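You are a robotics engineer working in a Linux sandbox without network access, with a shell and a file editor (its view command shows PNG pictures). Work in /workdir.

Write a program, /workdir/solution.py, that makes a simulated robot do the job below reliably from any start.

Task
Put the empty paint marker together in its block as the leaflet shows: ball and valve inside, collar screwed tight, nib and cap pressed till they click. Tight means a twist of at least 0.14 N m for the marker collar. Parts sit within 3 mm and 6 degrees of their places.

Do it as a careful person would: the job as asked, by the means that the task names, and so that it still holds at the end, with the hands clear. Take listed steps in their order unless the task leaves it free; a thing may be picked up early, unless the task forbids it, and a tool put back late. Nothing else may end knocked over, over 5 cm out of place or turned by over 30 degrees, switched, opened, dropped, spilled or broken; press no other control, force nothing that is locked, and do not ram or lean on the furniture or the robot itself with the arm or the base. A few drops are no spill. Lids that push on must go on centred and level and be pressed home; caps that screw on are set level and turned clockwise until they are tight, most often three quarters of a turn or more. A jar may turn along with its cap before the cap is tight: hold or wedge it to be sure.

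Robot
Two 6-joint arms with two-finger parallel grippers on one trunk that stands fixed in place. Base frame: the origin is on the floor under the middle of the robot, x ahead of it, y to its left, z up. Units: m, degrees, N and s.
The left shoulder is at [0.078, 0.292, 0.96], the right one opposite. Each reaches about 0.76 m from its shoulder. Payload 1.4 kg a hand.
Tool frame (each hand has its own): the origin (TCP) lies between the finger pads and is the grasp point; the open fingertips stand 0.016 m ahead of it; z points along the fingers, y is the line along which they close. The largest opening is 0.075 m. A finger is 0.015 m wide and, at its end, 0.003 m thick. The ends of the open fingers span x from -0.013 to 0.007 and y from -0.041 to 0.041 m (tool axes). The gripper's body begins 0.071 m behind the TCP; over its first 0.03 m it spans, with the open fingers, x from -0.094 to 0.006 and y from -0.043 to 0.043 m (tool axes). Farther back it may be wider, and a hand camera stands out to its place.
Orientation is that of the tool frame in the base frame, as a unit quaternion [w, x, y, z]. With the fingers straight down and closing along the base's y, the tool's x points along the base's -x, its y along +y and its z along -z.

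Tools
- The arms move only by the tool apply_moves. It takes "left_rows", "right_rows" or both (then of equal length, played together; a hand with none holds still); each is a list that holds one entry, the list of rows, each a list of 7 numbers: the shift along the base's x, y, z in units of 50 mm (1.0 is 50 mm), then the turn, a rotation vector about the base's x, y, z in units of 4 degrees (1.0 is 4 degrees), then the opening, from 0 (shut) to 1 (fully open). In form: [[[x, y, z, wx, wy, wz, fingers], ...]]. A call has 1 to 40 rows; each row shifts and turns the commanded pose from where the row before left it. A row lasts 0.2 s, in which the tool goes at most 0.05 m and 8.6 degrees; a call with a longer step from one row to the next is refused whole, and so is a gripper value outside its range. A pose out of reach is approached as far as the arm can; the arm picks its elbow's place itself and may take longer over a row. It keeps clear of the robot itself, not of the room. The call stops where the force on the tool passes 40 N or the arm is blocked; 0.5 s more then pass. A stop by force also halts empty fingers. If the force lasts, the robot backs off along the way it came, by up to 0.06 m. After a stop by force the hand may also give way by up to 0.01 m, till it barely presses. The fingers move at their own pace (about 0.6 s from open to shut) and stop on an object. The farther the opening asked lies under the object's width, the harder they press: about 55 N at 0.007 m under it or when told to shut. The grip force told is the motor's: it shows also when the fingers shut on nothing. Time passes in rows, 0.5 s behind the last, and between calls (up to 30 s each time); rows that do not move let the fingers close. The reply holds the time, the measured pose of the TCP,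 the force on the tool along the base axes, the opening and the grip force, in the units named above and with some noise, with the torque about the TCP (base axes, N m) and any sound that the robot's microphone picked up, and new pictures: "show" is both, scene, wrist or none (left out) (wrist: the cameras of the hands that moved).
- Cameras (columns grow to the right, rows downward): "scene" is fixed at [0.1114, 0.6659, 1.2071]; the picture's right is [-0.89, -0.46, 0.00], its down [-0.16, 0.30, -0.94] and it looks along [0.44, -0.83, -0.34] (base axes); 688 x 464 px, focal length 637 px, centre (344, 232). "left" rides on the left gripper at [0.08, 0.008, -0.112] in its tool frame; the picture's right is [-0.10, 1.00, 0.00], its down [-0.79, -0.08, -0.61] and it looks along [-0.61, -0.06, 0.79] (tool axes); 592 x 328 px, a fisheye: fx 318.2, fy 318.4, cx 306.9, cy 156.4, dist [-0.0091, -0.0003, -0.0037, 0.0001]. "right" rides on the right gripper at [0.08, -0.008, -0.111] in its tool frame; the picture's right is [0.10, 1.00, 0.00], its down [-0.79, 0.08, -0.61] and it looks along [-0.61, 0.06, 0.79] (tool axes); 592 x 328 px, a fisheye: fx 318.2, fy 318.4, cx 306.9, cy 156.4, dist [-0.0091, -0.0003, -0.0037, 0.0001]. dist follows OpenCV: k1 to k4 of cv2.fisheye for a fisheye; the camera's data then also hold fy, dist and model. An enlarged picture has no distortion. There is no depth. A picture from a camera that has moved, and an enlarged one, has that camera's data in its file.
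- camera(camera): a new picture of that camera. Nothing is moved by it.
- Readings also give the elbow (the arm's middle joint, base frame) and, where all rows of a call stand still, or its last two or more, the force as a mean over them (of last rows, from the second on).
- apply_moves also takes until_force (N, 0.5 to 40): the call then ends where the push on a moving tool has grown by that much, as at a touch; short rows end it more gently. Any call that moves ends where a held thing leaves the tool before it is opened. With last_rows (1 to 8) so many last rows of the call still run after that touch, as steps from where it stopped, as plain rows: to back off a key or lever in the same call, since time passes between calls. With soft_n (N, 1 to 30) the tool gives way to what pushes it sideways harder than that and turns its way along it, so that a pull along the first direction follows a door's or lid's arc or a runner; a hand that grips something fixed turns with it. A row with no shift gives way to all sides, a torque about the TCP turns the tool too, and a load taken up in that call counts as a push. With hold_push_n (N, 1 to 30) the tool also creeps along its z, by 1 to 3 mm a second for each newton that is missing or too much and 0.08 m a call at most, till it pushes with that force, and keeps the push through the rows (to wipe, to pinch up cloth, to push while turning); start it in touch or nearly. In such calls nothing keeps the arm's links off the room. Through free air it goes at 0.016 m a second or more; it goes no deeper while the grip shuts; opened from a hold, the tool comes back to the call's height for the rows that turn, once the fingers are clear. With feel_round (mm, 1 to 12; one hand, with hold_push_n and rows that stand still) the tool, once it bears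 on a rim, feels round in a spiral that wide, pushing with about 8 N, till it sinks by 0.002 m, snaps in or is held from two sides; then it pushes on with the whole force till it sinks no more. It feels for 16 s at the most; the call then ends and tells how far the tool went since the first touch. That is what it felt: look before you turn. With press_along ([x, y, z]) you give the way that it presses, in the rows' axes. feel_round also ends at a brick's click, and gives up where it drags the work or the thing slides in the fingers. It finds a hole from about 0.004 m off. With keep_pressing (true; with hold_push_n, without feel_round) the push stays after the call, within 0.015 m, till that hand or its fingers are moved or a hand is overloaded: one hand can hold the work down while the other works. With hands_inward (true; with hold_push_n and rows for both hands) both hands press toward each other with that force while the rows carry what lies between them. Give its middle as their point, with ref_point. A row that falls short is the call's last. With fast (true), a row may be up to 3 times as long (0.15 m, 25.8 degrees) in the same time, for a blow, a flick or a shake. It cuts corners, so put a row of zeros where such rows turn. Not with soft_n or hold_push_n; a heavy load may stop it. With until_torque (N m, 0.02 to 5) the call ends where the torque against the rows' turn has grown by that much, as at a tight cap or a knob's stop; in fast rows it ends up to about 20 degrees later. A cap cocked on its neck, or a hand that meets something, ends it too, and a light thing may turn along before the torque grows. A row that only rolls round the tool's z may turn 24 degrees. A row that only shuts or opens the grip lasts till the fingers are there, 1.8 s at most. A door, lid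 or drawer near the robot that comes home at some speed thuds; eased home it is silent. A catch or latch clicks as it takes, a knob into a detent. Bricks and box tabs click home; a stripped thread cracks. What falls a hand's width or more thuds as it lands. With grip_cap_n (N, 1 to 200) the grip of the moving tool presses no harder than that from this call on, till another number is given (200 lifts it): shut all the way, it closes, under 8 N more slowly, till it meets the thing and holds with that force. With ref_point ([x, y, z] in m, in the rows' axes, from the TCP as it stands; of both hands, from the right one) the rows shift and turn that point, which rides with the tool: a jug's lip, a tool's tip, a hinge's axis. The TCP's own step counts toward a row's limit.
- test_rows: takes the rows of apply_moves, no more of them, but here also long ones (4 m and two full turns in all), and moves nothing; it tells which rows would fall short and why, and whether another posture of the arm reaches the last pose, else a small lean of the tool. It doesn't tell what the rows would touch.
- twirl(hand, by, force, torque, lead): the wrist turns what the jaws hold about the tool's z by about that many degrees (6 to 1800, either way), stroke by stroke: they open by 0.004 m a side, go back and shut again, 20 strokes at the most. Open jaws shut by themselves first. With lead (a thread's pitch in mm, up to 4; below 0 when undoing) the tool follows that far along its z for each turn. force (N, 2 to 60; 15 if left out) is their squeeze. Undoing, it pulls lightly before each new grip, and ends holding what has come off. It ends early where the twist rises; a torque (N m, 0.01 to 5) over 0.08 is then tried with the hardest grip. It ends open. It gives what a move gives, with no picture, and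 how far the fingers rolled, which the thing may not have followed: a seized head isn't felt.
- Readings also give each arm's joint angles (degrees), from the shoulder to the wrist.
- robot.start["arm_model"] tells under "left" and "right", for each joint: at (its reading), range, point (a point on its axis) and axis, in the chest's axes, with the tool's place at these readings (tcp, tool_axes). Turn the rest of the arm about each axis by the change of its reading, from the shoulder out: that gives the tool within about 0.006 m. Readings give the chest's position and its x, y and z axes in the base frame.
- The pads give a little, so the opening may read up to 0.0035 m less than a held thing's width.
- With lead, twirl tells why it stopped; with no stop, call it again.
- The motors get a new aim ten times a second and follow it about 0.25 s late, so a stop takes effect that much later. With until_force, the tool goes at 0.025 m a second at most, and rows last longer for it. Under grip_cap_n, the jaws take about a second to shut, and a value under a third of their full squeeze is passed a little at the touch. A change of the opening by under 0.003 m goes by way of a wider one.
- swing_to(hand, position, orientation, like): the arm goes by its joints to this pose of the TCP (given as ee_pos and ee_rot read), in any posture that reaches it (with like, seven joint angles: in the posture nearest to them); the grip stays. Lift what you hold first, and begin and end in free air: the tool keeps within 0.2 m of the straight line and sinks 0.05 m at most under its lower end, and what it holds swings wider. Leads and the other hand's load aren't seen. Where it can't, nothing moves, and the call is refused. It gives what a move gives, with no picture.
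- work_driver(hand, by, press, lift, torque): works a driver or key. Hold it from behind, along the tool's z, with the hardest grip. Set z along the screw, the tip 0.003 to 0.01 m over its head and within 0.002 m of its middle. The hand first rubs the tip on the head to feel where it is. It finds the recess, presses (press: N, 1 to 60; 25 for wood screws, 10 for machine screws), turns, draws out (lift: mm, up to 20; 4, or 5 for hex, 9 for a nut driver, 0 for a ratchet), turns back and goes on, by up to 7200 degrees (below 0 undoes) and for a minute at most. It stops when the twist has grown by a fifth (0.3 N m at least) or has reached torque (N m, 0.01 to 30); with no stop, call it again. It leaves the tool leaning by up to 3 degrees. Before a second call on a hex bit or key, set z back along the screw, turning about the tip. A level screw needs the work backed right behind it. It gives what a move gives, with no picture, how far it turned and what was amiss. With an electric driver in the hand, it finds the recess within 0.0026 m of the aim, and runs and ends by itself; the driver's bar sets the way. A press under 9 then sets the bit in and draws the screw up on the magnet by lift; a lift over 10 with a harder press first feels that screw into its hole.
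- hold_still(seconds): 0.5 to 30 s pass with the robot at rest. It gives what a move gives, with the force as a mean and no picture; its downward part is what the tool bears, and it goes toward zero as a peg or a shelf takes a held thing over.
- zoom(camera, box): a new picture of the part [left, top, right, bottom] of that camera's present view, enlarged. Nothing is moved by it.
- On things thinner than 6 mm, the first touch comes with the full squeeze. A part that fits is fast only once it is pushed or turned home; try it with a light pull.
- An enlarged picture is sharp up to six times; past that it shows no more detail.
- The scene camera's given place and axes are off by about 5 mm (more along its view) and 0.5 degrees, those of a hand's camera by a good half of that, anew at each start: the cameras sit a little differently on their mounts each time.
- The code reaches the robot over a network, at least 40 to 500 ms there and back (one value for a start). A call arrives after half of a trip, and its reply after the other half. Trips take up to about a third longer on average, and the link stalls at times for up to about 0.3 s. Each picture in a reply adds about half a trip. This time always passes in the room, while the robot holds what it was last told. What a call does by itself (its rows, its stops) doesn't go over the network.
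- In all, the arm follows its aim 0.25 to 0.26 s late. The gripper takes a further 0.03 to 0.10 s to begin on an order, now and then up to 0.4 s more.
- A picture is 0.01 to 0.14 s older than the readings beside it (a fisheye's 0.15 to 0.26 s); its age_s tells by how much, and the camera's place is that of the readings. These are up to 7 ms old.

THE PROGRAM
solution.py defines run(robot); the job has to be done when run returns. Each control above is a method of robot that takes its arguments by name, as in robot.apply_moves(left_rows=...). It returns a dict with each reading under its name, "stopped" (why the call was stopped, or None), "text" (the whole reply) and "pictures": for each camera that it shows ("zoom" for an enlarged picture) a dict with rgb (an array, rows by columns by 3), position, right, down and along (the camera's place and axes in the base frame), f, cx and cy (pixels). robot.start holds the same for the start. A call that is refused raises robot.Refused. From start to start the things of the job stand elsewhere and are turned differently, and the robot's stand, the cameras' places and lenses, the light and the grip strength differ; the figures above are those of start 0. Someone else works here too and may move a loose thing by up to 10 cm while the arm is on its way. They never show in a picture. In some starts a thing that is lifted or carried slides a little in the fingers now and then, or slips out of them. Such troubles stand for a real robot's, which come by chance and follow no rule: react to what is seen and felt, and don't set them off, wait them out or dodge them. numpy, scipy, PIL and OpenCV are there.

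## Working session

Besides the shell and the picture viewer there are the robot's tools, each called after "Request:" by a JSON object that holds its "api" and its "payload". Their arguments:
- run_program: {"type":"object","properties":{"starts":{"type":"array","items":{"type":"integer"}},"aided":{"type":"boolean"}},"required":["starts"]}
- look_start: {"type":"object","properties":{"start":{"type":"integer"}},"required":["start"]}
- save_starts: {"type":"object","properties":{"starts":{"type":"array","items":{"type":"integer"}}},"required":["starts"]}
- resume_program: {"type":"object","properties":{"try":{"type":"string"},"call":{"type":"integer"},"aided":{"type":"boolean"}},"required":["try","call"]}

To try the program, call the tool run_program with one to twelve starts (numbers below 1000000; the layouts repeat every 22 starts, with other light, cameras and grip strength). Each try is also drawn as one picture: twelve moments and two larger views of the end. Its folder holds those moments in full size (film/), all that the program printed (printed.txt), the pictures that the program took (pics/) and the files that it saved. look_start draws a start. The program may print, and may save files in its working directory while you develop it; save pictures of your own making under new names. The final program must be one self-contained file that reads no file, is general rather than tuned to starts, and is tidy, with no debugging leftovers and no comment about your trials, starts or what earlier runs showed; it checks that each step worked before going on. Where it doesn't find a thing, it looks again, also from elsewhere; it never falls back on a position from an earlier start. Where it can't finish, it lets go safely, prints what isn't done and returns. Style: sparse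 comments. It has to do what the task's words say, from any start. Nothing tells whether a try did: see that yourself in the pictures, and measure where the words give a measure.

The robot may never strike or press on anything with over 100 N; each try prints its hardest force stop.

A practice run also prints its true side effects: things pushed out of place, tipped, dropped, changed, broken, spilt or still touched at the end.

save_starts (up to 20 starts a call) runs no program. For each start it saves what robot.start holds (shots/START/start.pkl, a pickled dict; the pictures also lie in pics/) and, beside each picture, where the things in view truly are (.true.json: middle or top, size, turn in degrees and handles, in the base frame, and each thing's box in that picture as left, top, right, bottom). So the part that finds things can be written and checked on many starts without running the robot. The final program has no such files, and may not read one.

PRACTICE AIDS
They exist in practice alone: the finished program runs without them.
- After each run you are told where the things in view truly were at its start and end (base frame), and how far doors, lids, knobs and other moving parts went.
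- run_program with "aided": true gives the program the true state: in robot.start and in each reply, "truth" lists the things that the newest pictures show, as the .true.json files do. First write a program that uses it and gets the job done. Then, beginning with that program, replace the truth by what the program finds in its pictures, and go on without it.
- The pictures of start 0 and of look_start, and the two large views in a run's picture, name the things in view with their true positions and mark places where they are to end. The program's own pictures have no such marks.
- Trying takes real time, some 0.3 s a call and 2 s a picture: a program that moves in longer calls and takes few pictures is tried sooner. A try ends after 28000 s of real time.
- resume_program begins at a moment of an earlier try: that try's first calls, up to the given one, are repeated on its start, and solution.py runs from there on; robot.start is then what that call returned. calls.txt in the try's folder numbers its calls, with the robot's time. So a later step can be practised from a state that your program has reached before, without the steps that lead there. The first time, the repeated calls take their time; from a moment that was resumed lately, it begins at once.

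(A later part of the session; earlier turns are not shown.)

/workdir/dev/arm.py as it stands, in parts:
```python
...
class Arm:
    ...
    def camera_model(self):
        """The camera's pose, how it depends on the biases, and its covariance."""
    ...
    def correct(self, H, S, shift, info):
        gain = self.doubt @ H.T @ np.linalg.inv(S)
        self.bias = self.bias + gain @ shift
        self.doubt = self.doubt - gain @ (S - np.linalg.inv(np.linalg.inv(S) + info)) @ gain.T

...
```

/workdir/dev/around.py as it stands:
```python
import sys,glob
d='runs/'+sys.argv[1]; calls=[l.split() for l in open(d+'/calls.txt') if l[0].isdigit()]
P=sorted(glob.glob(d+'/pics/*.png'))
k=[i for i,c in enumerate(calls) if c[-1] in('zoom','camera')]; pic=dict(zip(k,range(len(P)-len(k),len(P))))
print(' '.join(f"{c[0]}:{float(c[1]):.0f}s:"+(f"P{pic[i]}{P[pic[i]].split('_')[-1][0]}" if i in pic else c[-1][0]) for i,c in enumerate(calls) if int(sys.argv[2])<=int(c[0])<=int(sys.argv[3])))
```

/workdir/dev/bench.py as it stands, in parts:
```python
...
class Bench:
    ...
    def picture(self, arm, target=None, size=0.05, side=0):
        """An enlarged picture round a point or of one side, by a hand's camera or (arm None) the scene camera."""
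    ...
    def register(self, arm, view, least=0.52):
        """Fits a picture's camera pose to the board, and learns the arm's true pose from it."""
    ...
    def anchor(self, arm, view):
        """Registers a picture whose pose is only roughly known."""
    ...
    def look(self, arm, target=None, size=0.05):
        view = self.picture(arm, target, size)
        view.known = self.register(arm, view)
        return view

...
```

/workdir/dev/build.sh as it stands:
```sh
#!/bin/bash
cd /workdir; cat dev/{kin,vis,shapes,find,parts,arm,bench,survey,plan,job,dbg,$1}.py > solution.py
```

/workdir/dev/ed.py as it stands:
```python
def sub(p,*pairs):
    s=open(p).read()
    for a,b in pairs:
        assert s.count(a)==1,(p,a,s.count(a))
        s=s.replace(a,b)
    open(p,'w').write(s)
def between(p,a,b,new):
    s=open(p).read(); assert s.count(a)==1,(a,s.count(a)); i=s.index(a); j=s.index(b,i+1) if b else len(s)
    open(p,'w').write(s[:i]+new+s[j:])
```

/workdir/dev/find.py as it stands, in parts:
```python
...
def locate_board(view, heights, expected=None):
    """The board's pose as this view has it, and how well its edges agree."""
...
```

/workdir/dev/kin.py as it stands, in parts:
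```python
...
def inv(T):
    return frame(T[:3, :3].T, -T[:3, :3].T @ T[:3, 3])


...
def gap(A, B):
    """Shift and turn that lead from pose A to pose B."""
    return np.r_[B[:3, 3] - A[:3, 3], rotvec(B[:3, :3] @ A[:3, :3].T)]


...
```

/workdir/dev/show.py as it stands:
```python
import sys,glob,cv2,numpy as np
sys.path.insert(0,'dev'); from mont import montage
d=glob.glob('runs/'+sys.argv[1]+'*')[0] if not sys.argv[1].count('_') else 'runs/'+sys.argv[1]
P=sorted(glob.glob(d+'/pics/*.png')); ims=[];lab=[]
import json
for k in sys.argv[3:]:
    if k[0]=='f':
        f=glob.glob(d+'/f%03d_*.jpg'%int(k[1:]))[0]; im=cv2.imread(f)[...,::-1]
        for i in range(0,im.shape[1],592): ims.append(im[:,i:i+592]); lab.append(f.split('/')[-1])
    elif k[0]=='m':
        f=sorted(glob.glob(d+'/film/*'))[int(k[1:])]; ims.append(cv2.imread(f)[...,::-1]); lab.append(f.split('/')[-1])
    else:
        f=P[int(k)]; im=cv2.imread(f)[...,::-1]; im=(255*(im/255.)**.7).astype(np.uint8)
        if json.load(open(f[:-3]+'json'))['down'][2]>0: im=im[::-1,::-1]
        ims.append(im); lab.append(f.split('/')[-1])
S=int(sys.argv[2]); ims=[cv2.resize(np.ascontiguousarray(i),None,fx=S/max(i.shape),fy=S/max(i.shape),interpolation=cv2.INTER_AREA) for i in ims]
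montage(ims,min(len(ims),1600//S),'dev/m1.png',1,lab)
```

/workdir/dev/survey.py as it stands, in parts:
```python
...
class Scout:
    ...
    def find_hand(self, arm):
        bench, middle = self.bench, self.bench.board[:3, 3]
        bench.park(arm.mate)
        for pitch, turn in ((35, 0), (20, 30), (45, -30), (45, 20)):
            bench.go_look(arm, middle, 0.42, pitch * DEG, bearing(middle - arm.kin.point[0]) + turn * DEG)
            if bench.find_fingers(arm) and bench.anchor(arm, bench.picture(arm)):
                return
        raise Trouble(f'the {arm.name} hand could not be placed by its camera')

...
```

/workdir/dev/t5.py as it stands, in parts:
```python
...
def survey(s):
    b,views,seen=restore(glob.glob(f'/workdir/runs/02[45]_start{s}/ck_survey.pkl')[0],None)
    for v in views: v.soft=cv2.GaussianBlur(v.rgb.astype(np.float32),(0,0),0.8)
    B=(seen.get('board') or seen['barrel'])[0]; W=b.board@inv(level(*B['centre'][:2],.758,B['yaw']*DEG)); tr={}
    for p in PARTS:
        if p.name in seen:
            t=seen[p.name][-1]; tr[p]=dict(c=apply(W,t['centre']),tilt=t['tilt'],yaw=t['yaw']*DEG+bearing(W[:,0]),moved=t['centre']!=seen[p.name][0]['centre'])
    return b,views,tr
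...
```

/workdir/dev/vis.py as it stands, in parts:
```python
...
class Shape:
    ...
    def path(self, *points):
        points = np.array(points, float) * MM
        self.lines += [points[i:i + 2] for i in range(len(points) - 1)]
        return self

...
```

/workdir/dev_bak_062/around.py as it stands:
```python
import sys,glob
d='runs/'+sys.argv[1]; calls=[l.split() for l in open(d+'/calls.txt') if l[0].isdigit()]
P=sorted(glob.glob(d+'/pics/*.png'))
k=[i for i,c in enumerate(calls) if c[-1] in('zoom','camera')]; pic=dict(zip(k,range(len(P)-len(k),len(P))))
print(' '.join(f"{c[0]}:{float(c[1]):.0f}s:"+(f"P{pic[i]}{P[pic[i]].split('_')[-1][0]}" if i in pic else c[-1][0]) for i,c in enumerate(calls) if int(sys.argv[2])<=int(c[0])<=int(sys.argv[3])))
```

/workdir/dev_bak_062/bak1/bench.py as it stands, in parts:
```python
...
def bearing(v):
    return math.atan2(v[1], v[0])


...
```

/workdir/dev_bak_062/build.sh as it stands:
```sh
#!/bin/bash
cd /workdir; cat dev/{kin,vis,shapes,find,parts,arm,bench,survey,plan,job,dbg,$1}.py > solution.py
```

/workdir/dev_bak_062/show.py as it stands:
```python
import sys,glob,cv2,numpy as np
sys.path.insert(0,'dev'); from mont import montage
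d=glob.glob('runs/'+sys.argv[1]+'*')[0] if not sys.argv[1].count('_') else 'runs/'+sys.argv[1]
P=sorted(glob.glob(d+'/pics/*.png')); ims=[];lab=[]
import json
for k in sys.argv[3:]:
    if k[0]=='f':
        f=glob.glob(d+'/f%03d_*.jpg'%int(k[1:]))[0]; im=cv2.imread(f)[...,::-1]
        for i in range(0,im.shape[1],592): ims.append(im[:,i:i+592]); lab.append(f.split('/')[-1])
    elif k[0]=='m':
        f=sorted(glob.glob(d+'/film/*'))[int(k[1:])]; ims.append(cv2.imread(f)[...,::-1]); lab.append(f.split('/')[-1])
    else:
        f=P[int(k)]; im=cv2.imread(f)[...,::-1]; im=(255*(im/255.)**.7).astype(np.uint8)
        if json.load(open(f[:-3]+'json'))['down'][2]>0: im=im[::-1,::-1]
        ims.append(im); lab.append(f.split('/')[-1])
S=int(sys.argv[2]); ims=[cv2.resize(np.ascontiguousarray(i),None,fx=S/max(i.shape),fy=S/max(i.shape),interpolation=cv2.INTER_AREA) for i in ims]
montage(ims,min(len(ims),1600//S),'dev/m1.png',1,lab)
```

```bash
cd /workdir && awk '/#### collar/,/CHECKPOINT 2scr1/' runs/070_start323/log.txt | grep -v "^reg " | cut -c1-200 | head -130
```

```text
#### collar cpu 59
CHECKPOINT 2ins1 180
track [-0.03 -0.3   0.    0.    0.   -0.23] (0.8574499309544701, 0.7295593849980577)
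review cap 0.8963713307450994
review nib 0.8827113511007675
review collar 0.7951955592537943
inspect collar 3 [array([ 0.85,  0.58, -0.07]), array([0.59, 0.36, 0.02])]
cost 4.0333879634166445
pick collar right [ 0.71 -0.   -0.71  0.04] (0.02259999999725735, 0.03859999999725735, array([-0.03, -0.  ,  0.06]))
fit 10 recheck [ 0.27  0.33 -0.21  0.   -0.3  -0.2 ] 0.798976744814576 0
fit 11 recheck [ 0.24 -0.27  0.24  0.    0.12 -0.44] 0.7922640164623311 0
gripped collar 0.0208
watch [ 0.3  -0.08  0.    1.06 -5.2  -0.  ] [0.62 0.44 0.91] [True, True, True]
fit 12 collar [-0.44 -0.48  0.13  1.12 -1.41  0.  ] [0.83 0.71 0.  ] [ 97. 119.   0.]
settled 23 [  0.1   -2.48  -5.46 -12.35   5.88  -7.38]
TROUBLE the right hand does not get to its place ['attempt', 'g', 'install', 'put_in', 'enter', 'aim', 'centre', 'settle']
CHECKPOINT 2ins2 260
track [ 0.04 -0.19  0.    0.    0.   -0.17] (0.8438945094565983, 0.7235747443725522)
review cap 0.8964684324548383
review nib 0.8687667714609727
review collar 0.7843992713714903
watch [ 0.11 -0.33  0.   -1.11  2.59 -0.  ] [0.58 0.7 ] [True, True]
fit 13 collar [ 1.62  0.22 -4.05  1.83 22.95  0.11] [0.32 0.19] [233. 139.]
inspect collar 3 [array([ 0.55,  0.38, -0.09]), array([ 0.47,  0.28, -0.1 ])]
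detected [('cap', np.float64(1.86), array([ 520.6 , -296.44,  748.54]), 0), ('nib', np.float64(1.54), array([463.56,   6.75, 752.09]), 1), ('collar', np.float64(0.96), array([456.46, -83.65, 747.64]),
barrel 0.7953185577343288
inspect collar 3 [array([ 0.55,  0.38, -0.08]), array([ 0.47,  0.27, -0.09])]
detected [('cap', np.float64(1.91), array([ 520.64, -296.24,  748.53]), 0), ('nib', np.float64(1.73), array([463.18,   6.55, 752.04]), 1), ('collar', np.float64(0.65), array([457.96, -91.13, 747.92]),
barrel 0.8139438406317185
inspect collar 3 [array([ 0.82,  0.51, -0.11])]
TROUBLE the collar was not found ['attempt', 'g', 'install', 'put_in', 'fetch', 'locate']
CHECKPOINT 2ins3 400
track [-0.04 -0.07  0.    0.    0.    0.05] (0.8617931642344439, 0.758776227805181)
review cap 0.8928711843038353
review nib 0.8803345765659955
review collar 0.4459417748648726
watch [ 0.26  0.12  0.    0.45  0.3  -0.  ] [0.81 0.76] [True, True]
fit 14 collar [ 1.93 -0.27 -2.    1.42 24.91  0.05] [0.34 0.15] [233. 140.]
inspect collar 3 [array([ 1.03,  0.71, -0.1 ])]
cost 4.876514928132787
pick collar right [ 0.71 -0.   -0.71  0.04] (0.022599999999402005, 0.038599999999402, array([-0.03, -0.  ,  0.06]))
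fit 15 recheck [-0.23  0.6   0.17 -0.   -0.04  0.03] 0.7972422741335515 0
fit 16 recheck [ 1.46 -0.14  0.22  0.   -0.18 -0.2 ] 0.7915854052277953 0
gripped collar 0.0205
watch [-0.06  0.04 -0.   -8.76  7.53  0.  ] [0.76 0.81] [True, False, True]
unplaced 0.017840703102919988 [1.] [ 0.72  0.5  -0.01]
fit 17 collar [ 0.25 -0.22 -0.4  -0.77 -0.57 -0.  ] [0.88 0.57] [ 86. 107.]
settled 15 [-0.38  0.25  0.71  4.48 12.54 -4.58]
watch [ -0.22   0.15  -0.   -11.64   4.82  -0.  ] [0.87 0.79] [True, False, True]
unplaced 0.0 [0.] [0. 0. 0.]
fit 18 collar [-0.19  1.5  -5.    0.24 -1.35 -0.04] [0.55 0.76] [103. 114.]
aimed [-1.07  1.26 -2.72]
settled 11 [  0.34  -0.    -0.23  12.47  28.27 -15.83]
watch [-0.19  0.18 -0.   -9.49  2.04  0.  ] [0.85 0.78] [True, False, True]
unplaced 0.0 [0.] [0. 0. 0.]
fit 19 collar [ 1.17  0.2   3.02 -0.13 -0.47 -0.18] [0.59 0.78] [107. 109.]
aimed [0.01 1.11 4.56]
swing 0 [ 0.68  0.74 -1.26]
swing 0.005 [-1.24 -0.05 -0.37]
swing -0.01 [ 5.51  3.94 -0.93]
swing 0.01 [ 0.87  2.6  -0.38]
swing -0.01 [ 7.24  6.87 -0.35]
swing 0.005 [ 3.26  5.98 -0.16]
dip [ 3.26  5.98 -0.16]
settled 8 [ 0.13 -0.29 -0.37  8.66 11.89 -7.95]
swing 0 [-0.01 -0.77 -1.24]
swing 0.005 [-1.6   0.39 -0.7 ]
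swing -0.01 [ 4.44  3.53 -0.94]
swing 0.01 [-2.08  2.04 -0.72]
swing -0.01 [ 4.23  5.42 -0.35]
swing 0.005 [ 0.22  4.98 -0.27]
dip [ 0.22  4.98 -0.27]
swing 0 [0.97 0.16 0.29]
swing 0.005 [-2.01  0.16 -0.74]
swing -0.01 [ 5.27  5.48 -0.3 ]
swing 0.01 [ 0.45  4.1  -0.16]
swing -0.01 [6.09 7.74 0.19]
swing 0.005 [2.46 6.28 0.22]
dip [2.46 6.28 0.22]
watch [-0.2   0.19  0.   -4.73 -1.33 -0.  ] [0.88 0.84] [True, False, True]
unplaced 0.0 [0.] [0. 0. 0.]
fit 20 collar [-0.52  0.5   0.22  0.27 -0.11  0.  ] [0.58 0.8 ] [106. 109.]
aimed [-0.79 -0.53  1.49]
swing 0 [ 0.06 -1.73 -1.6 ]
swing 0.005 [-0.67 -1.07 -1.3 ]
swing -0.01 [ 6.47  4.15 -0.81]
swing 0.01 [ 1.64  3.83 -1.08]
swing -0.01 [ 7.17  8.37 -0.41]
swing 0.005 [ 2.73  7.31 -0.2 ]
dip [ 2.73  7.31 -0.2 ]
settled 12 [ 0.1  -0.95 -0.92 -2.55 11.98 -4.6 ]
swing 0 [-0.23 -0.63 -2.1 ]
swing 0.005 [-2.27  0.81 -1.38]
swing -0.01 [ 4.9   4.36 -1.43]
swing 0.01 [-1.27  1.95 -1.22]
swing -0.01 [ 5.03  5.58 -1.11]
swing 0.005 [ 1.73  5.6  -0.38]
dip [ 1.73  5.6  -0.38]
settled 7 [-0.25  0.11 -1.32 10.78  7.42  3.45]
swing 0 [ 1.11 -0.81 -1.8 ]
swing 0.005 [-0.31  0.46 -1.3 ]
swing -0.01 [ 6.89  6.84 -0.46]
swing 0.01 [ 0.35  5.35 -0.28]
swing -0.01 [6.65 8.38 0.18]
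swing 0.005 [4.61 7.72 0.31]
dip [4.61 7.72 0.31]
settled 7 [ 0.47 -0.37  1.32 13.85  1.83  4.08]
watch [-0.49  0.15 -0.   -9.24 -0.41 -0.  ] [0.91 0.86] [True, False, True]
unplaced 0.0 [0.] [0. 0. 0.]
fit 21 collar [-0.53 -1.93  1.24 -0.19  1.44 -0.  ] [0.92 0.8 ] [ 98. 110.]
aimed [ 2.07 -1.24  1.71]
settled 11 [-0.11  0.53  0.91  0.23 -6.13  4.14]
watch [ -0.53   0.14   0.   -10.86  -0.04  -0.  ] [0.87 0.83] [True, False, True]
unplaced 0.0 [0.] [0. 0. 0.]
fit 22 collar [ 0.35  0.14  0.13  0.12 -0.01  0.  ] [0.91 0.83] [ 96. 108.]
aimed [0.45 0.4  0.94]
swing 0 [ 0.44 -0.4  -2.5 ]
swing 0.005 [-1.62 -1.96 -6.47]
dip [-1.62 -1.96 -6.47]
lower [-0.02 -0.36 -8.33]
watch [ 0.19 -0.12  0.   -8.95  2.43  0.  ] [0.73 0.89] [True, False, True]
unplaced 0.38014034007073266 [22.] [-1.   -0.6   0.42]
fit 23 collar [-0.22 -0.42  0.37  0.28  0.08 -0.  ] [0.85 0.74] [194. 135.]
seated collar 7.3674720524287 [ 4.91  0.42  1.51 -0.22]
CHECKPOINT 2scr1 602
```

```bash
cd /workdir && awk '/#### collar/,/CHECKPOINT 2ins3/' runs/070_start323/log.txt | cut -c1-160 | sed -n 5,48p; python dev/around.py 070_start323 180 215; ls runs/070_start323 | head -50 | tr '\n' ' '; cat dev/t_insp.py
```

```text
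review nib 0.8827113511007675
review collar 0.7951955592537943
reg right [0.54] [166.] [ 2.37 -1.37 -2.45 -0.16 -3.47 -4.79]
reg right [0.64] [168.] [ 3.72  0.51 10.36  5.19 30.24  4.63]
reg right [0.85] [129.] [-15.04   2.4   -8.71  -0.95 -82.11 -18.81]
reg right [0.81] [217.] [ -3.46  -1.3   -4.87  44.79 -26.82   8.05]
reg right [0.82] [60.] [-1.09  1.83 -0.88 -2.41 -4.7  -4.54]
inspect collar 3 [array([ 0.85,  0.58, -0.07]), array([0.59, 0.36, 0.02])]
cost 4.0333879634166445
pick collar right [ 0.71 -0.   -0.71  0.04] (0.02259999999725735, 0.03859999999725735, array([-0.03, -0.  ,  0.06]))
fit 10 recheck [ 0.27  0.33 -0.21  0.   -0.3  -0.2 ] 0.798976744814576 0
reg right [0.76] [170.] [-1.8   0.33 -3.4   0.6   7.39  2.5 ]
fit 11 recheck [ 0.24 -0.27  0.24  0.    0.12 -0.44] 0.7922640164623311 0
gripped collar 0.0208
reg right [0.86] [158.] [ -3.7    6.62  -2.83 -17.21   6.53  -0.2 ]
reg right [0.78] [129.] [-3.02  1.82  1.29 -5.86 -8.74  1.5 ]
reg left [0.] [0.] [0. 0. 0. 0. 0. 0.]
watch [ 0.3  -0.08  0.    1.06 -5.2  -0.  ] [0.62 0.44 0.91] [True, True, True]
fit 12 collar [-0.44 -0.48  0.13  1.12 -1.41  0.  ] [0.83 0.71 0.  ] [ 97. 119.   0.]
settled 23 [  0.1   -2.48  -5.46 -12.35   5.88  -7.38]
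TROUBLE the right hand does not get to its place ['attempt', 'g', 'install', 'put_in', 'enter', 'aim', 'centre', 'settle']
CHECKPOINT 2ins2 260
track [ 0.04 -0.19  0.    0.    0.   -0.17] (0.8438945094565983, 0.7235747443725522)
review cap 0.8964684324548383
review nib 0.8687667714609727
review collar 0.7843992713714903
watch [ 0.11 -0.33  0.   -1.11  2.59 -0.  ] [0.58 0.7 ] [True, True]
fit 13 collar [ 1.62  0.22 -4.05  1.83 22.95  0.11] [0.32 0.19] [233. 139.]
reg right [0.42] [156.] [ 0.29  0.57 -2.85 -2.67 -4.61  2.73]
reg right [0.6] [151.] [ 1.23  4.28  5.96 -2.81 16.01 -3.15]
reg right [0.5] [14.] [ 0.52 -0.23  0.54  1.12 -2.25  0.19]
reg right [0.7] [131.] [ -7.19  -4.4    6.62  -5.78 -37.25  -0.57]
reg right [0.48] [16.] [ 0.5  -0.23  0.26 -0.14 -0.86  2.14]
reg right [0.82] [232.] [ -1.69  -7.67  -3.5   10.12 -12.82  25.56]
inspect collar 3 [array([ 0.55,  0.38, -0.09]), array([ 0.47,  0.28, -0.1 ])]
reg right [0.59] [195.] [-11.4   -3.58   3.83   1.34  -5.01   3.17]
reg right [0.75] [125.] [ 1.46 -3.93 -0.86 -9.1  -8.05 -5.51]
reg right [0.75] [129.] [-0.89 -3.09 -0.62 -0.94 -3.94  3.74]
reg right [0.49] [238.] [-1.96 -2.24  0.16  1.09  3.52  4.85]
detected [('cap', np.float64(1.86), array([ 520.6 , -296.44,  748.54]), 0), ('nib', np.float64(1.54), array([463.56,   6.75, 752.09]), 1), ('collar', np.float64
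barrel 0.7953185577343288
reg right [0.52] [159.] [ 2.22 -1.24 -1.89 10.44  3.93 -6.06]
reg right [0.62] [156.] [ 18.13  13.96   3.77 -31.19  46.5  -33.29]
reg right [0.68] [129.] [ -4.77  -0.98   1.68  -7.44 -23.68   2.57]
180:275s:P88z 181:283s:a 182:288s:a 183:289s:a 184:289s:P89z 185:290s:P90z 186:290s:P91z 187:290s:P92z 188:290s:P93z 189:295s:a 190:296s:a 191:296s:P94z 192:297s:P95z 193:303s:a 194:303s:a 195:304s:P96z 196:304s:P97z 197:309s:a 198:310s:a 199:310s:P98z 200:310s:P99z 201:314s:a 202:315s:a 203:315s:P100z 204:315s:P101z 205:318s:a 206:319s:a 207:319s:P102z 208:319s:P103z 209:321s:a 210:324s:a 211:325s:a 212:327s:a 213:330s:a 214:338s:a 215:343s:a
calls.txt ck_0ins1.pkl ck_1ins1.pkl ck_2ins1.pkl ck_2ins2.pkl ck_2ins3.pkl ck_2scr1.pkl ck_3ins1.pkl ck_3pre1.pkl ck_4ins1.pkl ck_4pre1.pkl f001_recheck.jpg f002_recheck.jpg f003_ball.jpg f004_ball.jpg f005_recheck.jpg f006_recheck.jpg f007_valve.jpg f008_valve.jpg f009_valve.jpg f010_recheck.jpg f011_recheck.jpg f012_collar.jpg f013_collar.jpg f014_collar.jpg f015_recheck.jpg f016_recheck.jpg f017_collar.jpg f018_collar.jpg f019_collar.jpg f020_collar.jpg f021_collar.jpg f022_collar.jpg f023_collar.jpg f024_collar.jpg f025_collar.jpg f026_collar.jpg f027_collar.jpg f028_collar.jpg f029_collar.jpg f030_collar.jpg f031_collar.jpg f032_collar.jpg f033_collar.jpg f034_collar.jpg f035_collar.jpg f036_collar.jpg f037_collar.jpg f038_recheck.jpg f039_recheck.jpg import glob,os,sys
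os.chdir('/tmp')
src=''.join(open(f'/workdir/dev/{n}.py').read() for n in 'kin vis shapes find parts arm bench survey plan job dbg'.split())
exec(src)
import io
def load(path):
    names=_named(None)
    class U(pickle.Unpickler):
        def persistent_load(s,k): return names[k]
    return U(open(path,'rb')).load()[1]
for f in sorted(glob.glob('/workdir/runs/%s/ck_insp*.pkl'%sys.argv[1])):
    b,p,views,T=load(f); spot=apply(inv(b.board),apply(T,p.middle)); print(f,spot,remoteness(spot),[v.known for v in views])
    for s in sightings(views,b.board,b.bodies([p]),p,spot):
        print('%.2f %.2f'%s[:2],s.pose[:3,2],[(np.round(mean_support(f),2),gap(s.pose,T)[:3]*1000) for T,f in [refine([v],p.shape,s.pose,[.002]*3+[.01]*3,(.005,),b.bodies([p]),5.) for v in views]])
        print([round(agreement(views,p.shape,s.pose,b.bodies([p]),r),2) for r in (0,.03,.044,.06,.08,.12)])
```

```bash
cd /workdir && rm -f dev/m1.png; python dev/around.py 070_start323 215 290 | tr ' ' '\n' | grep P | tr '\n' ' '; python dev/show.py 070_start323 390 94 95 96 97 98 99 f12
```

```text
218:346s:P104z 219:346s:P105z 220:346s:P106z 221:346s:P107z 222:347s:P108z 254:400s:P109z 262:416s:P110z 263:416s:P111z 264:417s:P112z 265:417s:P113z 266:417s:P114z 269:422s:P115z 270:423s:P116z 271:423s:P117z 274:429s:P118z 275:430s:P119z 278:435s:P120z 279:436s:P121z 282:442s:P122z 283:442s:P123z 287:454s:P124z 288:454s:P125z 289:454s:P126z 
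```

View /workdir/dev/m1.png

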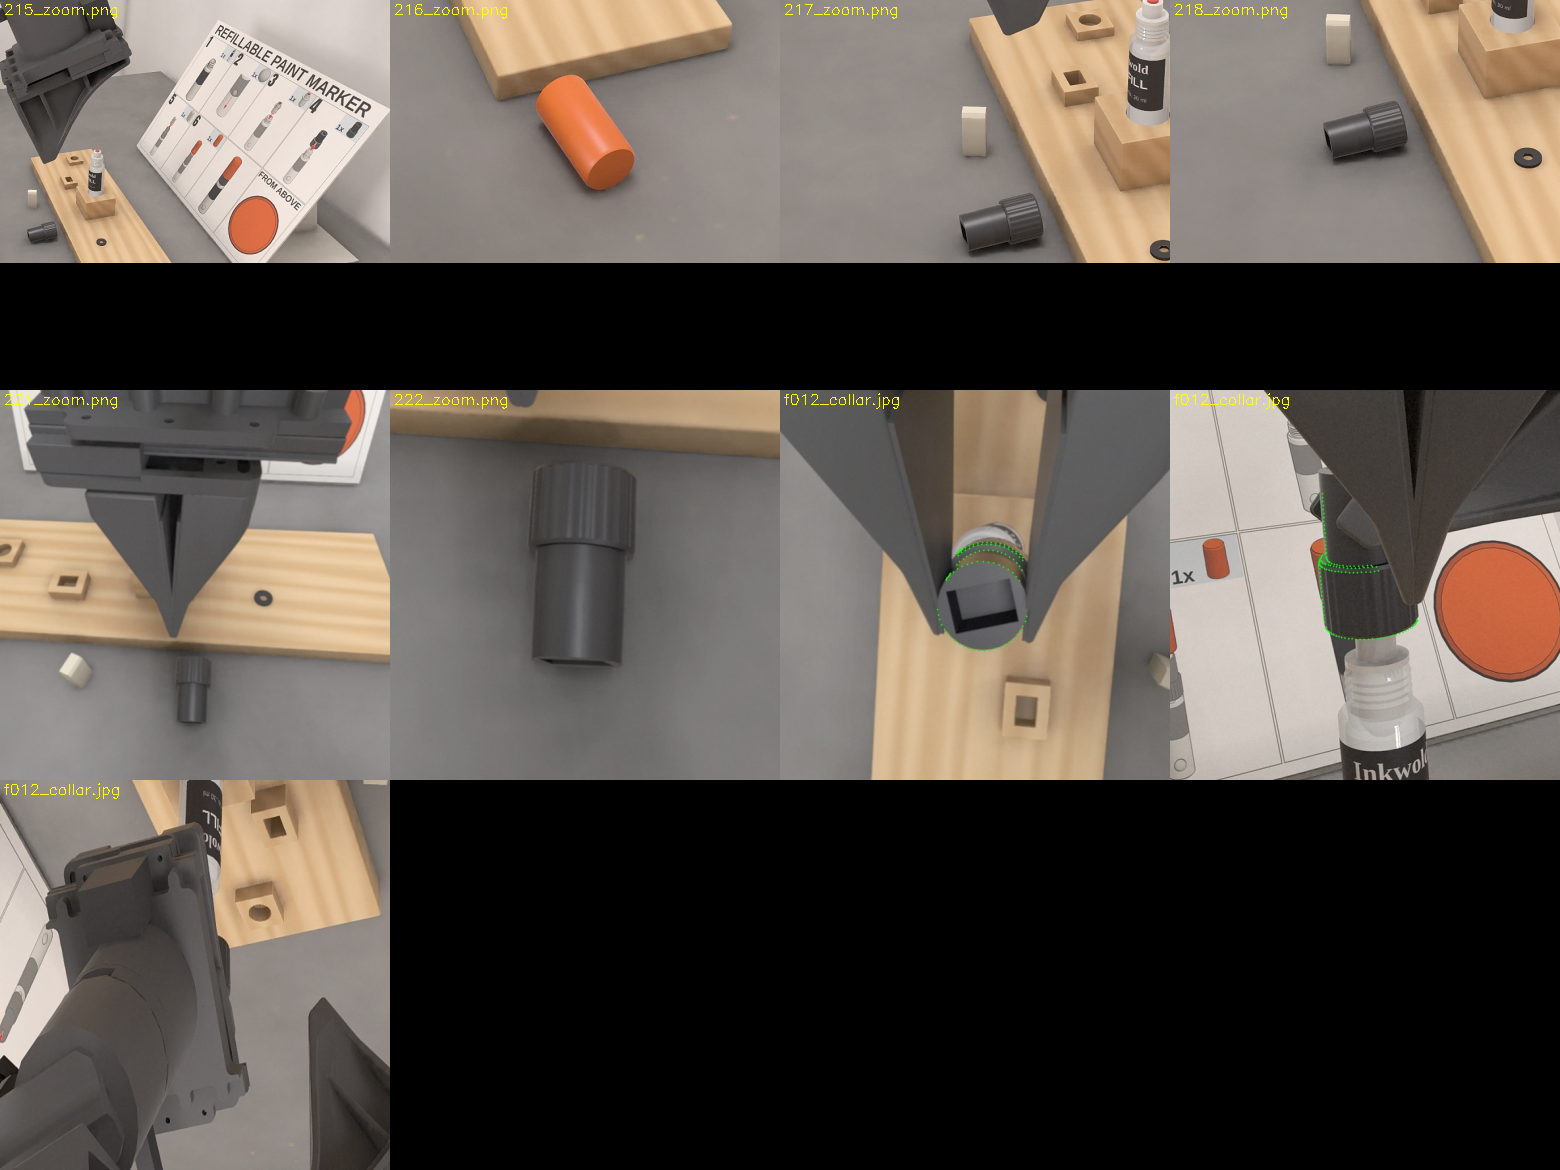

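```bash
cd /workdir && grep -n "^reg right\|^####\|^board\|fingers\|CHECK\|anchor" runs/070_start323/log.txt | cut -c1-130 | head -75; echo; grep -n "^reg left" runs/070_start323/log.txt | cut -c1-130 | head -14
```

```text
1:#### ball cpu 0
2:CHECKPOINT 0ins1 0
3:board [557.75 -54.86 752.81] -90.37895160258516
7:reg right [0.87] [219.] [  2.19  -0.13  -1.45 -12.41   2.04   0.7 ]
8:reg right [0.9] [221.] [ 2.97  4.43  0.38  2.41 -0.37  1.99]
9:reg right [0.84] [244.] [ 0.53 -1.91  0.88 -4.58 -1.26 -2.45]
25:reg right [0.95] [238.] [  1.86  -0.82   0.93 -11.54  -8.4   -9.18]
27:#### valve cpu 48
28:CHECKPOINT 1ins1 119
52:#### collar cpu 59
53:CHECKPOINT 2ins1 180
58:reg right [0.54] [166.] [ 2.37 -1.37 -2.45 -0.16 -3.47 -4.79]
59:reg right [0.64] [168.] [ 3.72  0.51 10.36  5.19 30.24  4.63]
60:reg right [0.85] [129.] [-15.04   2.4   -8.71  -0.95 -82.11 -18.81]
61:reg right [0.81] [217.] [ -3.46  -1.3   -4.87  44.79 -26.82   8.05]
62:reg right [0.82] [60.] [-1.09  1.83 -0.88 -2.41 -4.7  -4.54]
67:reg right [0.76] [170.] [-1.8   0.33 -3.4   0.6   7.39  2.5 ]
70:reg right [0.86] [158.] [ -3.7    6.62  -2.83 -17.21   6.53  -0.2 ]
71:reg right [0.78] [129.] [-3.02  1.82  1.29 -5.86 -8.74  1.5 ]
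77:CHECKPOINT 2ins2 260
84:reg right [0.42] [156.] [ 0.29  0.57 -2.85 -2.67 -4.61  2.73]
85:reg right [0.6] [151.] [ 1.23  4.28  5.96 -2.81 16.01 -3.15]
86:reg right [0.5] [14.] [ 0.52 -0.23  0.54  1.12 -2.25  0.19]
87:reg right [0.7] [131.] [ -7.19  -4.4    6.62  -5.78 -37.25  -0.57]
88:reg right [0.48] [16.] [ 0.5  -0.23  0.26 -0.14 -0.86  2.14]
89:reg right [0.82] [232.] [ -1.69  -7.67  -3.5   10.12 -12.82  25.56]
91:reg right [0.59] [195.] [-11.4   -3.58   3.83   1.34  -5.01   3.17]
92:reg right [0.75] [125.] [ 1.46 -3.93 -0.86 -9.1  -8.05 -5.51]
93:reg right [0.75] [129.] [-0.89 -3.09 -0.62 -0.94 -3.94  3.74]
94:reg right [0.49] [238.] [-1.96 -2.24  0.16  1.09  3.52  4.85]
97:reg right [0.52] [159.] [ 2.22 -1.24 -1.89 10.44  3.93 -6.06]
98:reg right [0.62] [156.] [ 18.13  13.96   3.77 -31.19  46.5  -33.29]
99:reg right [0.68] [129.] [ -4.77  -0.98   1.68  -7.44 -23.68   2.57]
100:reg right [0.43] [16.] [ 0.38 -0.19  0.2  -0.11 -0.63  1.63]
101:reg right [0.79] [229.] [-2.51 -9.17 -3.33  8.82 -9.88 28.97]
104:reg right [0.56] [172.] [-6.06 -2.43  2.44  2.17  1.1   4.4 ]
105:reg right [0.55] [142.] [-1.53  0.88  1.25  4.11 -9.8   1.94]
106:reg right [0.78] [249.] [-4.27  8.17 -1.57 -9.02  1.69 -1.48]
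109:reg right [0.49] [161.] [  0.49   0.2   -1.32   6.35 -12.81  -2.28]
110:reg right [0.87] [117.] [ 7.02  3.33 -2.98  0.16  9.3   5.05]
111:reg right [0.87] [219.] [  1.89  -1.71   0.95 -15.32   7.08  -0.24]
114:CHECKPOINT 2ins3 400
121:reg right [0.66] [161.] [-2.36 -1.24 -1.63  6.87  0.53 -4.76]
134:reg right [0.88] [158.] [  0.29  -0.56   4.59  12.08 -14.19  -1.24]
135:reg right [0.75] [103.] [-0.24 -0.24 -1.89 -4.96  5.71 -0.08]
143:reg right [0.89] [169.] [ 0.46 -0.67 -1.57 -3.12  1.17 -2.03]
172:reg right [0.88] [186.] [-0.42 -0.25 -1.63 -3.3   3.86 -0.56]
226:CHECKPOINT 2scr1 602
231:reg right [0.79] [138.] [ -2.78   9.34   0.93 -18.23   0.58  -0.37]
323:#### nib cpu 170
324:CHECKPOINT 3ins1 781
334:reg right [0.86] [249.] [ 0.14 -0.17 -1.6  -3.48  2.29  2.1 ]
355:CHECKPOINT 3pre1 846
365:#### cap cpu 185
366:CHECKPOINT 4ins1 868
369:reg right [0.95] [66.] [ 0.34  1.67  1.08  3.12 -4.41  0.96]
376:reg right [0.] [0.] [0. 0. 0. 0. 0. 0.]
377:reg right [0.] [0.] [0. 0. 0. 0. 0. 0.]
383:reg right [0.] [0.] [0. 0. 0. 0. 0. 0.]
384:reg right [0.] [0.] [0. 0. 0. 0. 0. 0.]
397:reg right [0.] [0.] [0. 0. 0. 0. 0. 0.]
398:reg right [0.] [0.] [0. 0. 0. 0. 0. 0.]
403:CHECKPOINT 4pre1 934
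412:reg right [0.55] [106.] [-1.58 -0.09 -2.01 -5.53 11.77  1.21]
413:reg right [0.16] [62.] [ 0.08  0.47  1.23  2.4  -5.09  1.03]

5:reg left [0.91] [159.] [-1.35  0.36 -2.76  6.65  3.49 -2.79]
6:reg left [0.9] [209.] [ 0.28  0.07  1.81  1.98 -5.88 -1.9 ]
36:reg left [0.89] [144.] [ 0.04 -0.25  1.67 -2.71 -5.78 -3.42]
72:reg left [0.] [0.] [0. 0. 0. 0. 0. 0.]
103:reg left [0.91] [186.] [ 0.6   0.07  1.66 -1.92 -4.81 -0.33]
128:reg left [0.28] [55.] [ 0.1  -0.28  0.73 -1.12 -4.31 -1.14]
129:reg left [0.35] [132.] [  1.06  -0.58   1.53  -2.6  -10.05  -1.52]
136:reg left [0.3] [54.] [ 0.19 -0.23  0.72 -1.03 -4.28 -0.89]
137:reg left [0.33] [122.] [ 0.91 -0.31  0.88 -1.14 -7.48 -0.78]
144:reg left [0.3] [54.] [ 0.15 -0.33  0.72 -1.24 -4.36 -1.31]
145:reg left [0.34] [135.] [ 0.82 -0.33  0.78 -0.92 -7.55 -0.73]
173:reg left [0.28] [53.] [ 0.41  0.28  0.75  0.36 -4.15  0.98]
174:reg left [0.32] [125.] [ 1.03 -0.2   0.98 -1.84 -6.87  0.34]
203:reg left [0.3] [53.] [ 0.25 -0.08  0.86 -0.58 -5.12 -0.33]
```

```bash
cd /workdir && for s in left right; do for d in runs/0{5,6,7}*_start*; do [ -f $d/log.txt ] && grep -q "CHECKPOINT 0ins1 0" $d/log.txt && grep -m1 "^reg $s" $d/log.txt | awk '{print $3}' | tr -d '[]'; done | sort -n | awk '{a[NR]=$1} END{print NR, a[1],a[2],a[3],a[4],a[5],a[int(NR/2)]}'; done; grep -n "def anchor" -A22 dev/bench.py; grep -n "'reg'\|def trace" -A3 dev/dbg.py dev/bench.py | head -40; sed -n 340,384p dev/final_068.py
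```

```text
68 0. 0.63 0.82 0.84 0.85 0.93
68 0. 0.36 0.68 0.72 0.78 0.9
247:    def anchor(self, arm, view):
248-        """Registers a picture whose pose is only roughly known."""
249-        heights = self.board[2, 3] + np.arange(-0.03, 0.031, 0.015)
250-        seen, support = locate_board(view, heights, bearing(self.board[:3, 0]))
251-        if support < 0.6 or math.dist(seen[:3, 3], self.board[:3, 3]) > (0.12 if arm else 0.06):
252-            return False
253-        true = self.board @ inv(seen) @ view.pose
254-        if arm:
255-            arm.doubt = np.diag(arm.BIAS ** 2)
256-            for _ in range(2):
257-                C, H, S = arm.camera_model()
258-                arm.correct(H, S, gap(C, true), np.zeros((6, 6)))
259-            return self.register(arm, view)
260-        # No other viewpoint will ever correct the scene camera, so it is only relied on if it fits really well.
261-        before, self.scene, self.scene_doubt, self.scene_known = self.scene, true, np.eye(6) * 1e-4, True
262-        if not self.register(None, view, 0.79):
263-            self.scene, self.scene_known = before, False
264-        return self.scene_known
265-
266-    def look(self, arm, target=None, size=0.05):
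267-        view = self.picture(arm, target, size)
268-        view.known = self.register(arm, view)
269-        return view
dev/dbg.py:6:def trace(kind,*a):
dev/dbg.py-7-    if kind=='sent' and (x:=[l for l in a[1]['text'].split('\n') if not l.startswith(('left_','right_','chest','clock','stops so far','left joints','right joints','head pan'))]): say('REPLY',a[1]['clock'],x)
dev/dbg.py:8:    if kind=='registered': say('reg',a[0] and a[0].name,a[2].support,a[2].counts,a[2].x*1000)
dev/dbg.py-9-    if kind=='settled' and a[1]>5: say('settled',a[1],a[2]*1000)
dev/dbg.py-10-N=[0]; SENT=[]; KEEP=False
dev/dbg.py-11-def draw(view,bodies,col=(0,255,0)):
--
dev/dbg.py:17:def trace(kind,*a):
dev/dbg.py-18-    if kind=='registered' and a[2].support[0]>.6 and np.abs(a[2].x[:3]).max()<.0015: return
dev/dbg.py-19-    _trace(kind,*a)
dev/dbg.py-20-    if kind=='sent': SENT.append((a[0].name,a[0].q,a[0].aim,a[0].torque,a[0].kin.jacobian(a[0].q)[1]))

Fit = collections.namedtuple('Fit', 'x info support counts')


def fit_edges(terms, prior, reach, others=(), rounds=2, step=7.0):
    """Finds the parameters x that lay the edges on the pictures.

    terms: (view, shape, place), where place(x) is the body's pose; prior: spread of each parameter
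    or their covariance; reach: how far (m) the edges may lie from where they are expected.
    """
    prior = np.asarray(prior, float)
    stiff = np.linalg.inv(prior) if prior.ndim == 2 else np.diag(prior ** -2.0)
    x, info = np.zeros(len(stiff)), np.zeros_like(stiff)
    support, counts = np.zeros(len(terms)), np.zeros(len(terms))
    for turn in range(rounds):
        rows = []
        for i, (view, shape, place) in enumerate(terms):
            T = place(x)
            mates = [(s, p(x)) for v, s, p in terms if v is view]
            points, uv, normals, ids = view.outline(shape, T, list(others) + mates, step)
            counts[i] = len(points)
            if len(points):
                span = int(np.clip(reach * view.scale(T[:3, 3]) / 3 ** turn, 3, 60))
                J = np.stack([((view.project(apply(place(x + d), points)) - uv) * normals).sum(1) / 1e-5
                              for d in np.eye(len(x)) * 1e-5], 1)
                share = np.minimum(1.0, (8 / np.bincount(ids)[ids]) ** 0.5)
                rows.append((J, *view.steps(uv, normals, span), np.full(len(uv), span), share, np.full(len(uv), i)))
        if not rows:
            break
        J, offset, strength, span, share, term = map(np.concatenate, zip(*rows))
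        dx = np.zeros(len(x))
        for k in np.r_[np.linspace(1, 0, 14), 0, 0]:
            sigma = (0.8 * (span / 1.6) ** k)[:, None]
            like = strength * np.exp(-0.5 * ((offset - (J @ dx)[:, None]) / sigma) ** 2)
            w = like / (like.sum(1, keepdims=True) + 0.15) * share[:, None] / sigma ** 2
            info = J.T @ (J * w.sum(1)[:, None])
            dx = np.linalg.solve(info + stiff, J.T @ (w * offset).sum(1) - stiff @ x)
        x = x + dx
        near = (np.sqrt(strength) * np.exp(-0.5 * ((offset - (J @ dx)[:, None]) / 1.3) ** 2)).max(1)
        support = np.bincount(term, near, len(terms)) / np.maximum(counts, 1)
    return Fit(x, info, support, counts)


# ---------------------------------------------------------------- models of the things and of the robot
```

```bash
cd /workdir && python - <<'E'
import sys; sys.path.insert(0,'/workdir/dev')
from ed import sub,between
between('/workdir/dev/bench.py','    def anchor(self, arm, view):','    def look(self','''    def anchor(self, arm, view, least=0.79):
        """Registers a picture whose pose is only roughly known. Unless it fits well, all stays as it was."""
        heights = self.board[2, 3] + np.arange(-0.03, 0.031, 0.015)
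        seen, support = locate_board(view, heights, bearing(self.board[:3, 0]))
        if support < 0.6 or math.dist(seen[:3, 3], self.board[:3, 3]) > (0.12 if arm else 0.06):
            return False
        true = self.board @ inv(seen) @ view.pose
        if arm:
            before, arm.doubt = (arm.bias, arm.doubt), np.diag(arm.BIAS ** 2)
            for _ in range(2):
                C, H, S = arm.camera_model()
                arm.correct(H, S, gap(C, true), np.zeros((6, 6)))
        else:
            before, self.scene, self.scene_doubt, self.scene_known = self.scene, true, np.eye(6) * 1e-4, True
        if self.register(arm, view, least):
            return True
        if arm:
            arm.bias, arm.doubt = before
        else:
            self.scene, self.scene_known = before, False
        return False

''')
sub('/workdir/dev/survey.py',('for pitch, turn in ((35, 0), (20, 30), (45, -30), (45, 20)):','for pitch, turn, least in ((35, 0, 0.75), (20, 30, 0.75), (45, -30, 0.65), (45, 20, 0.55)):'),
 ('bench.anchor(arm, bench.picture(arm))','bench.anchor(arm, bench.picture(arm), least)'))
E
grep -n "^####\|^inspect valve\|^detected" runs/070_start328/log.txt | cut -c1-250; for d in runs/0{65,70}_*; do echo -n "$(basename $d):$(awk '/#### collar/,/CHECKPOINT 2scr1/' $d/log.txt | grep -c '^dip') "; done
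```

```text
1:#### ball cpu 0
8:detected [('cap', np.float64(1.84), array([538.51, 222.18, 758.33]), 0), ('collar', np.float64(1.74), array([607.63, -97.15, 784.81]), 1), ('nib', np.float64(1.74), array([375.37,  56.84, 761.31]), 1), ('valve', np.float64(1.67), array([525.76, -35
24:#### valve cpu 38
31:inspect valve 2 []
32:detected [('cap', np.float64(1.83), array([538.84, 221.69, 758.14]), 0), ('collar', np.float64(1.75), array([607.77, -97.38, 785.07]), 1), ('nib', np.float64(1.66), array([375.43,  56.27, 761.54]), 1), ('valve', np.float64(1.5), array([427.01, -24
34:inspect valve 3 [array([1.58, 0.82, 0.13]), array([1.  , 0.26, 0.03])]
61:#### collar cpu 73
175:#### nib cpu 103
214:#### cap cpu 113
065_start253:1 065_start254:1 065_start255:1 065_start256:1 065_start258:2 065_start259:1 065_start260:1 065_start261:1 065_start262:1 065_start263:1 065_start279:1 065_start301:1 070_start320:1 070_start321:1 070_start322:1 070_start323:7 070_start324:1 070_start325:1 070_start326:1 070_start327:1 070_start328:1 070_start329:1 070_start333:1 070_start335:1 
```

```bash
cd /workdir && dev/build.sh e15; python -c "
import random; random.seed(5)
L=list(range(22))*3; random.shuffle(L)
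print([22*random.randrange(2000,45000)+l for l in L])"
```

```text
[139185, 490902, 556356, 485279, 737145, 499301, 310407, 737817, 725310, 297925, 126187, 413368, 76958, 559654, 626909, 70059, 835626, 647868, 571956, 586645, 878100, 57088, 696893, 111385, 304848, 943268, 327347, 215617, 398799, 710407, 540536, 782913, 555542, 800498, 405726, 711330, 199798, 894306, 573570, 470562, 96812, 668257, 175461, 344603, 535264, 783477, 924682, 566838, 257678, 534144, 441464, 829974, 176763, 494480, 500743, 485437, 299892, 156747, 947735, 258647, 489945, 741517, 276879, 113985, 160711, 910018]
```

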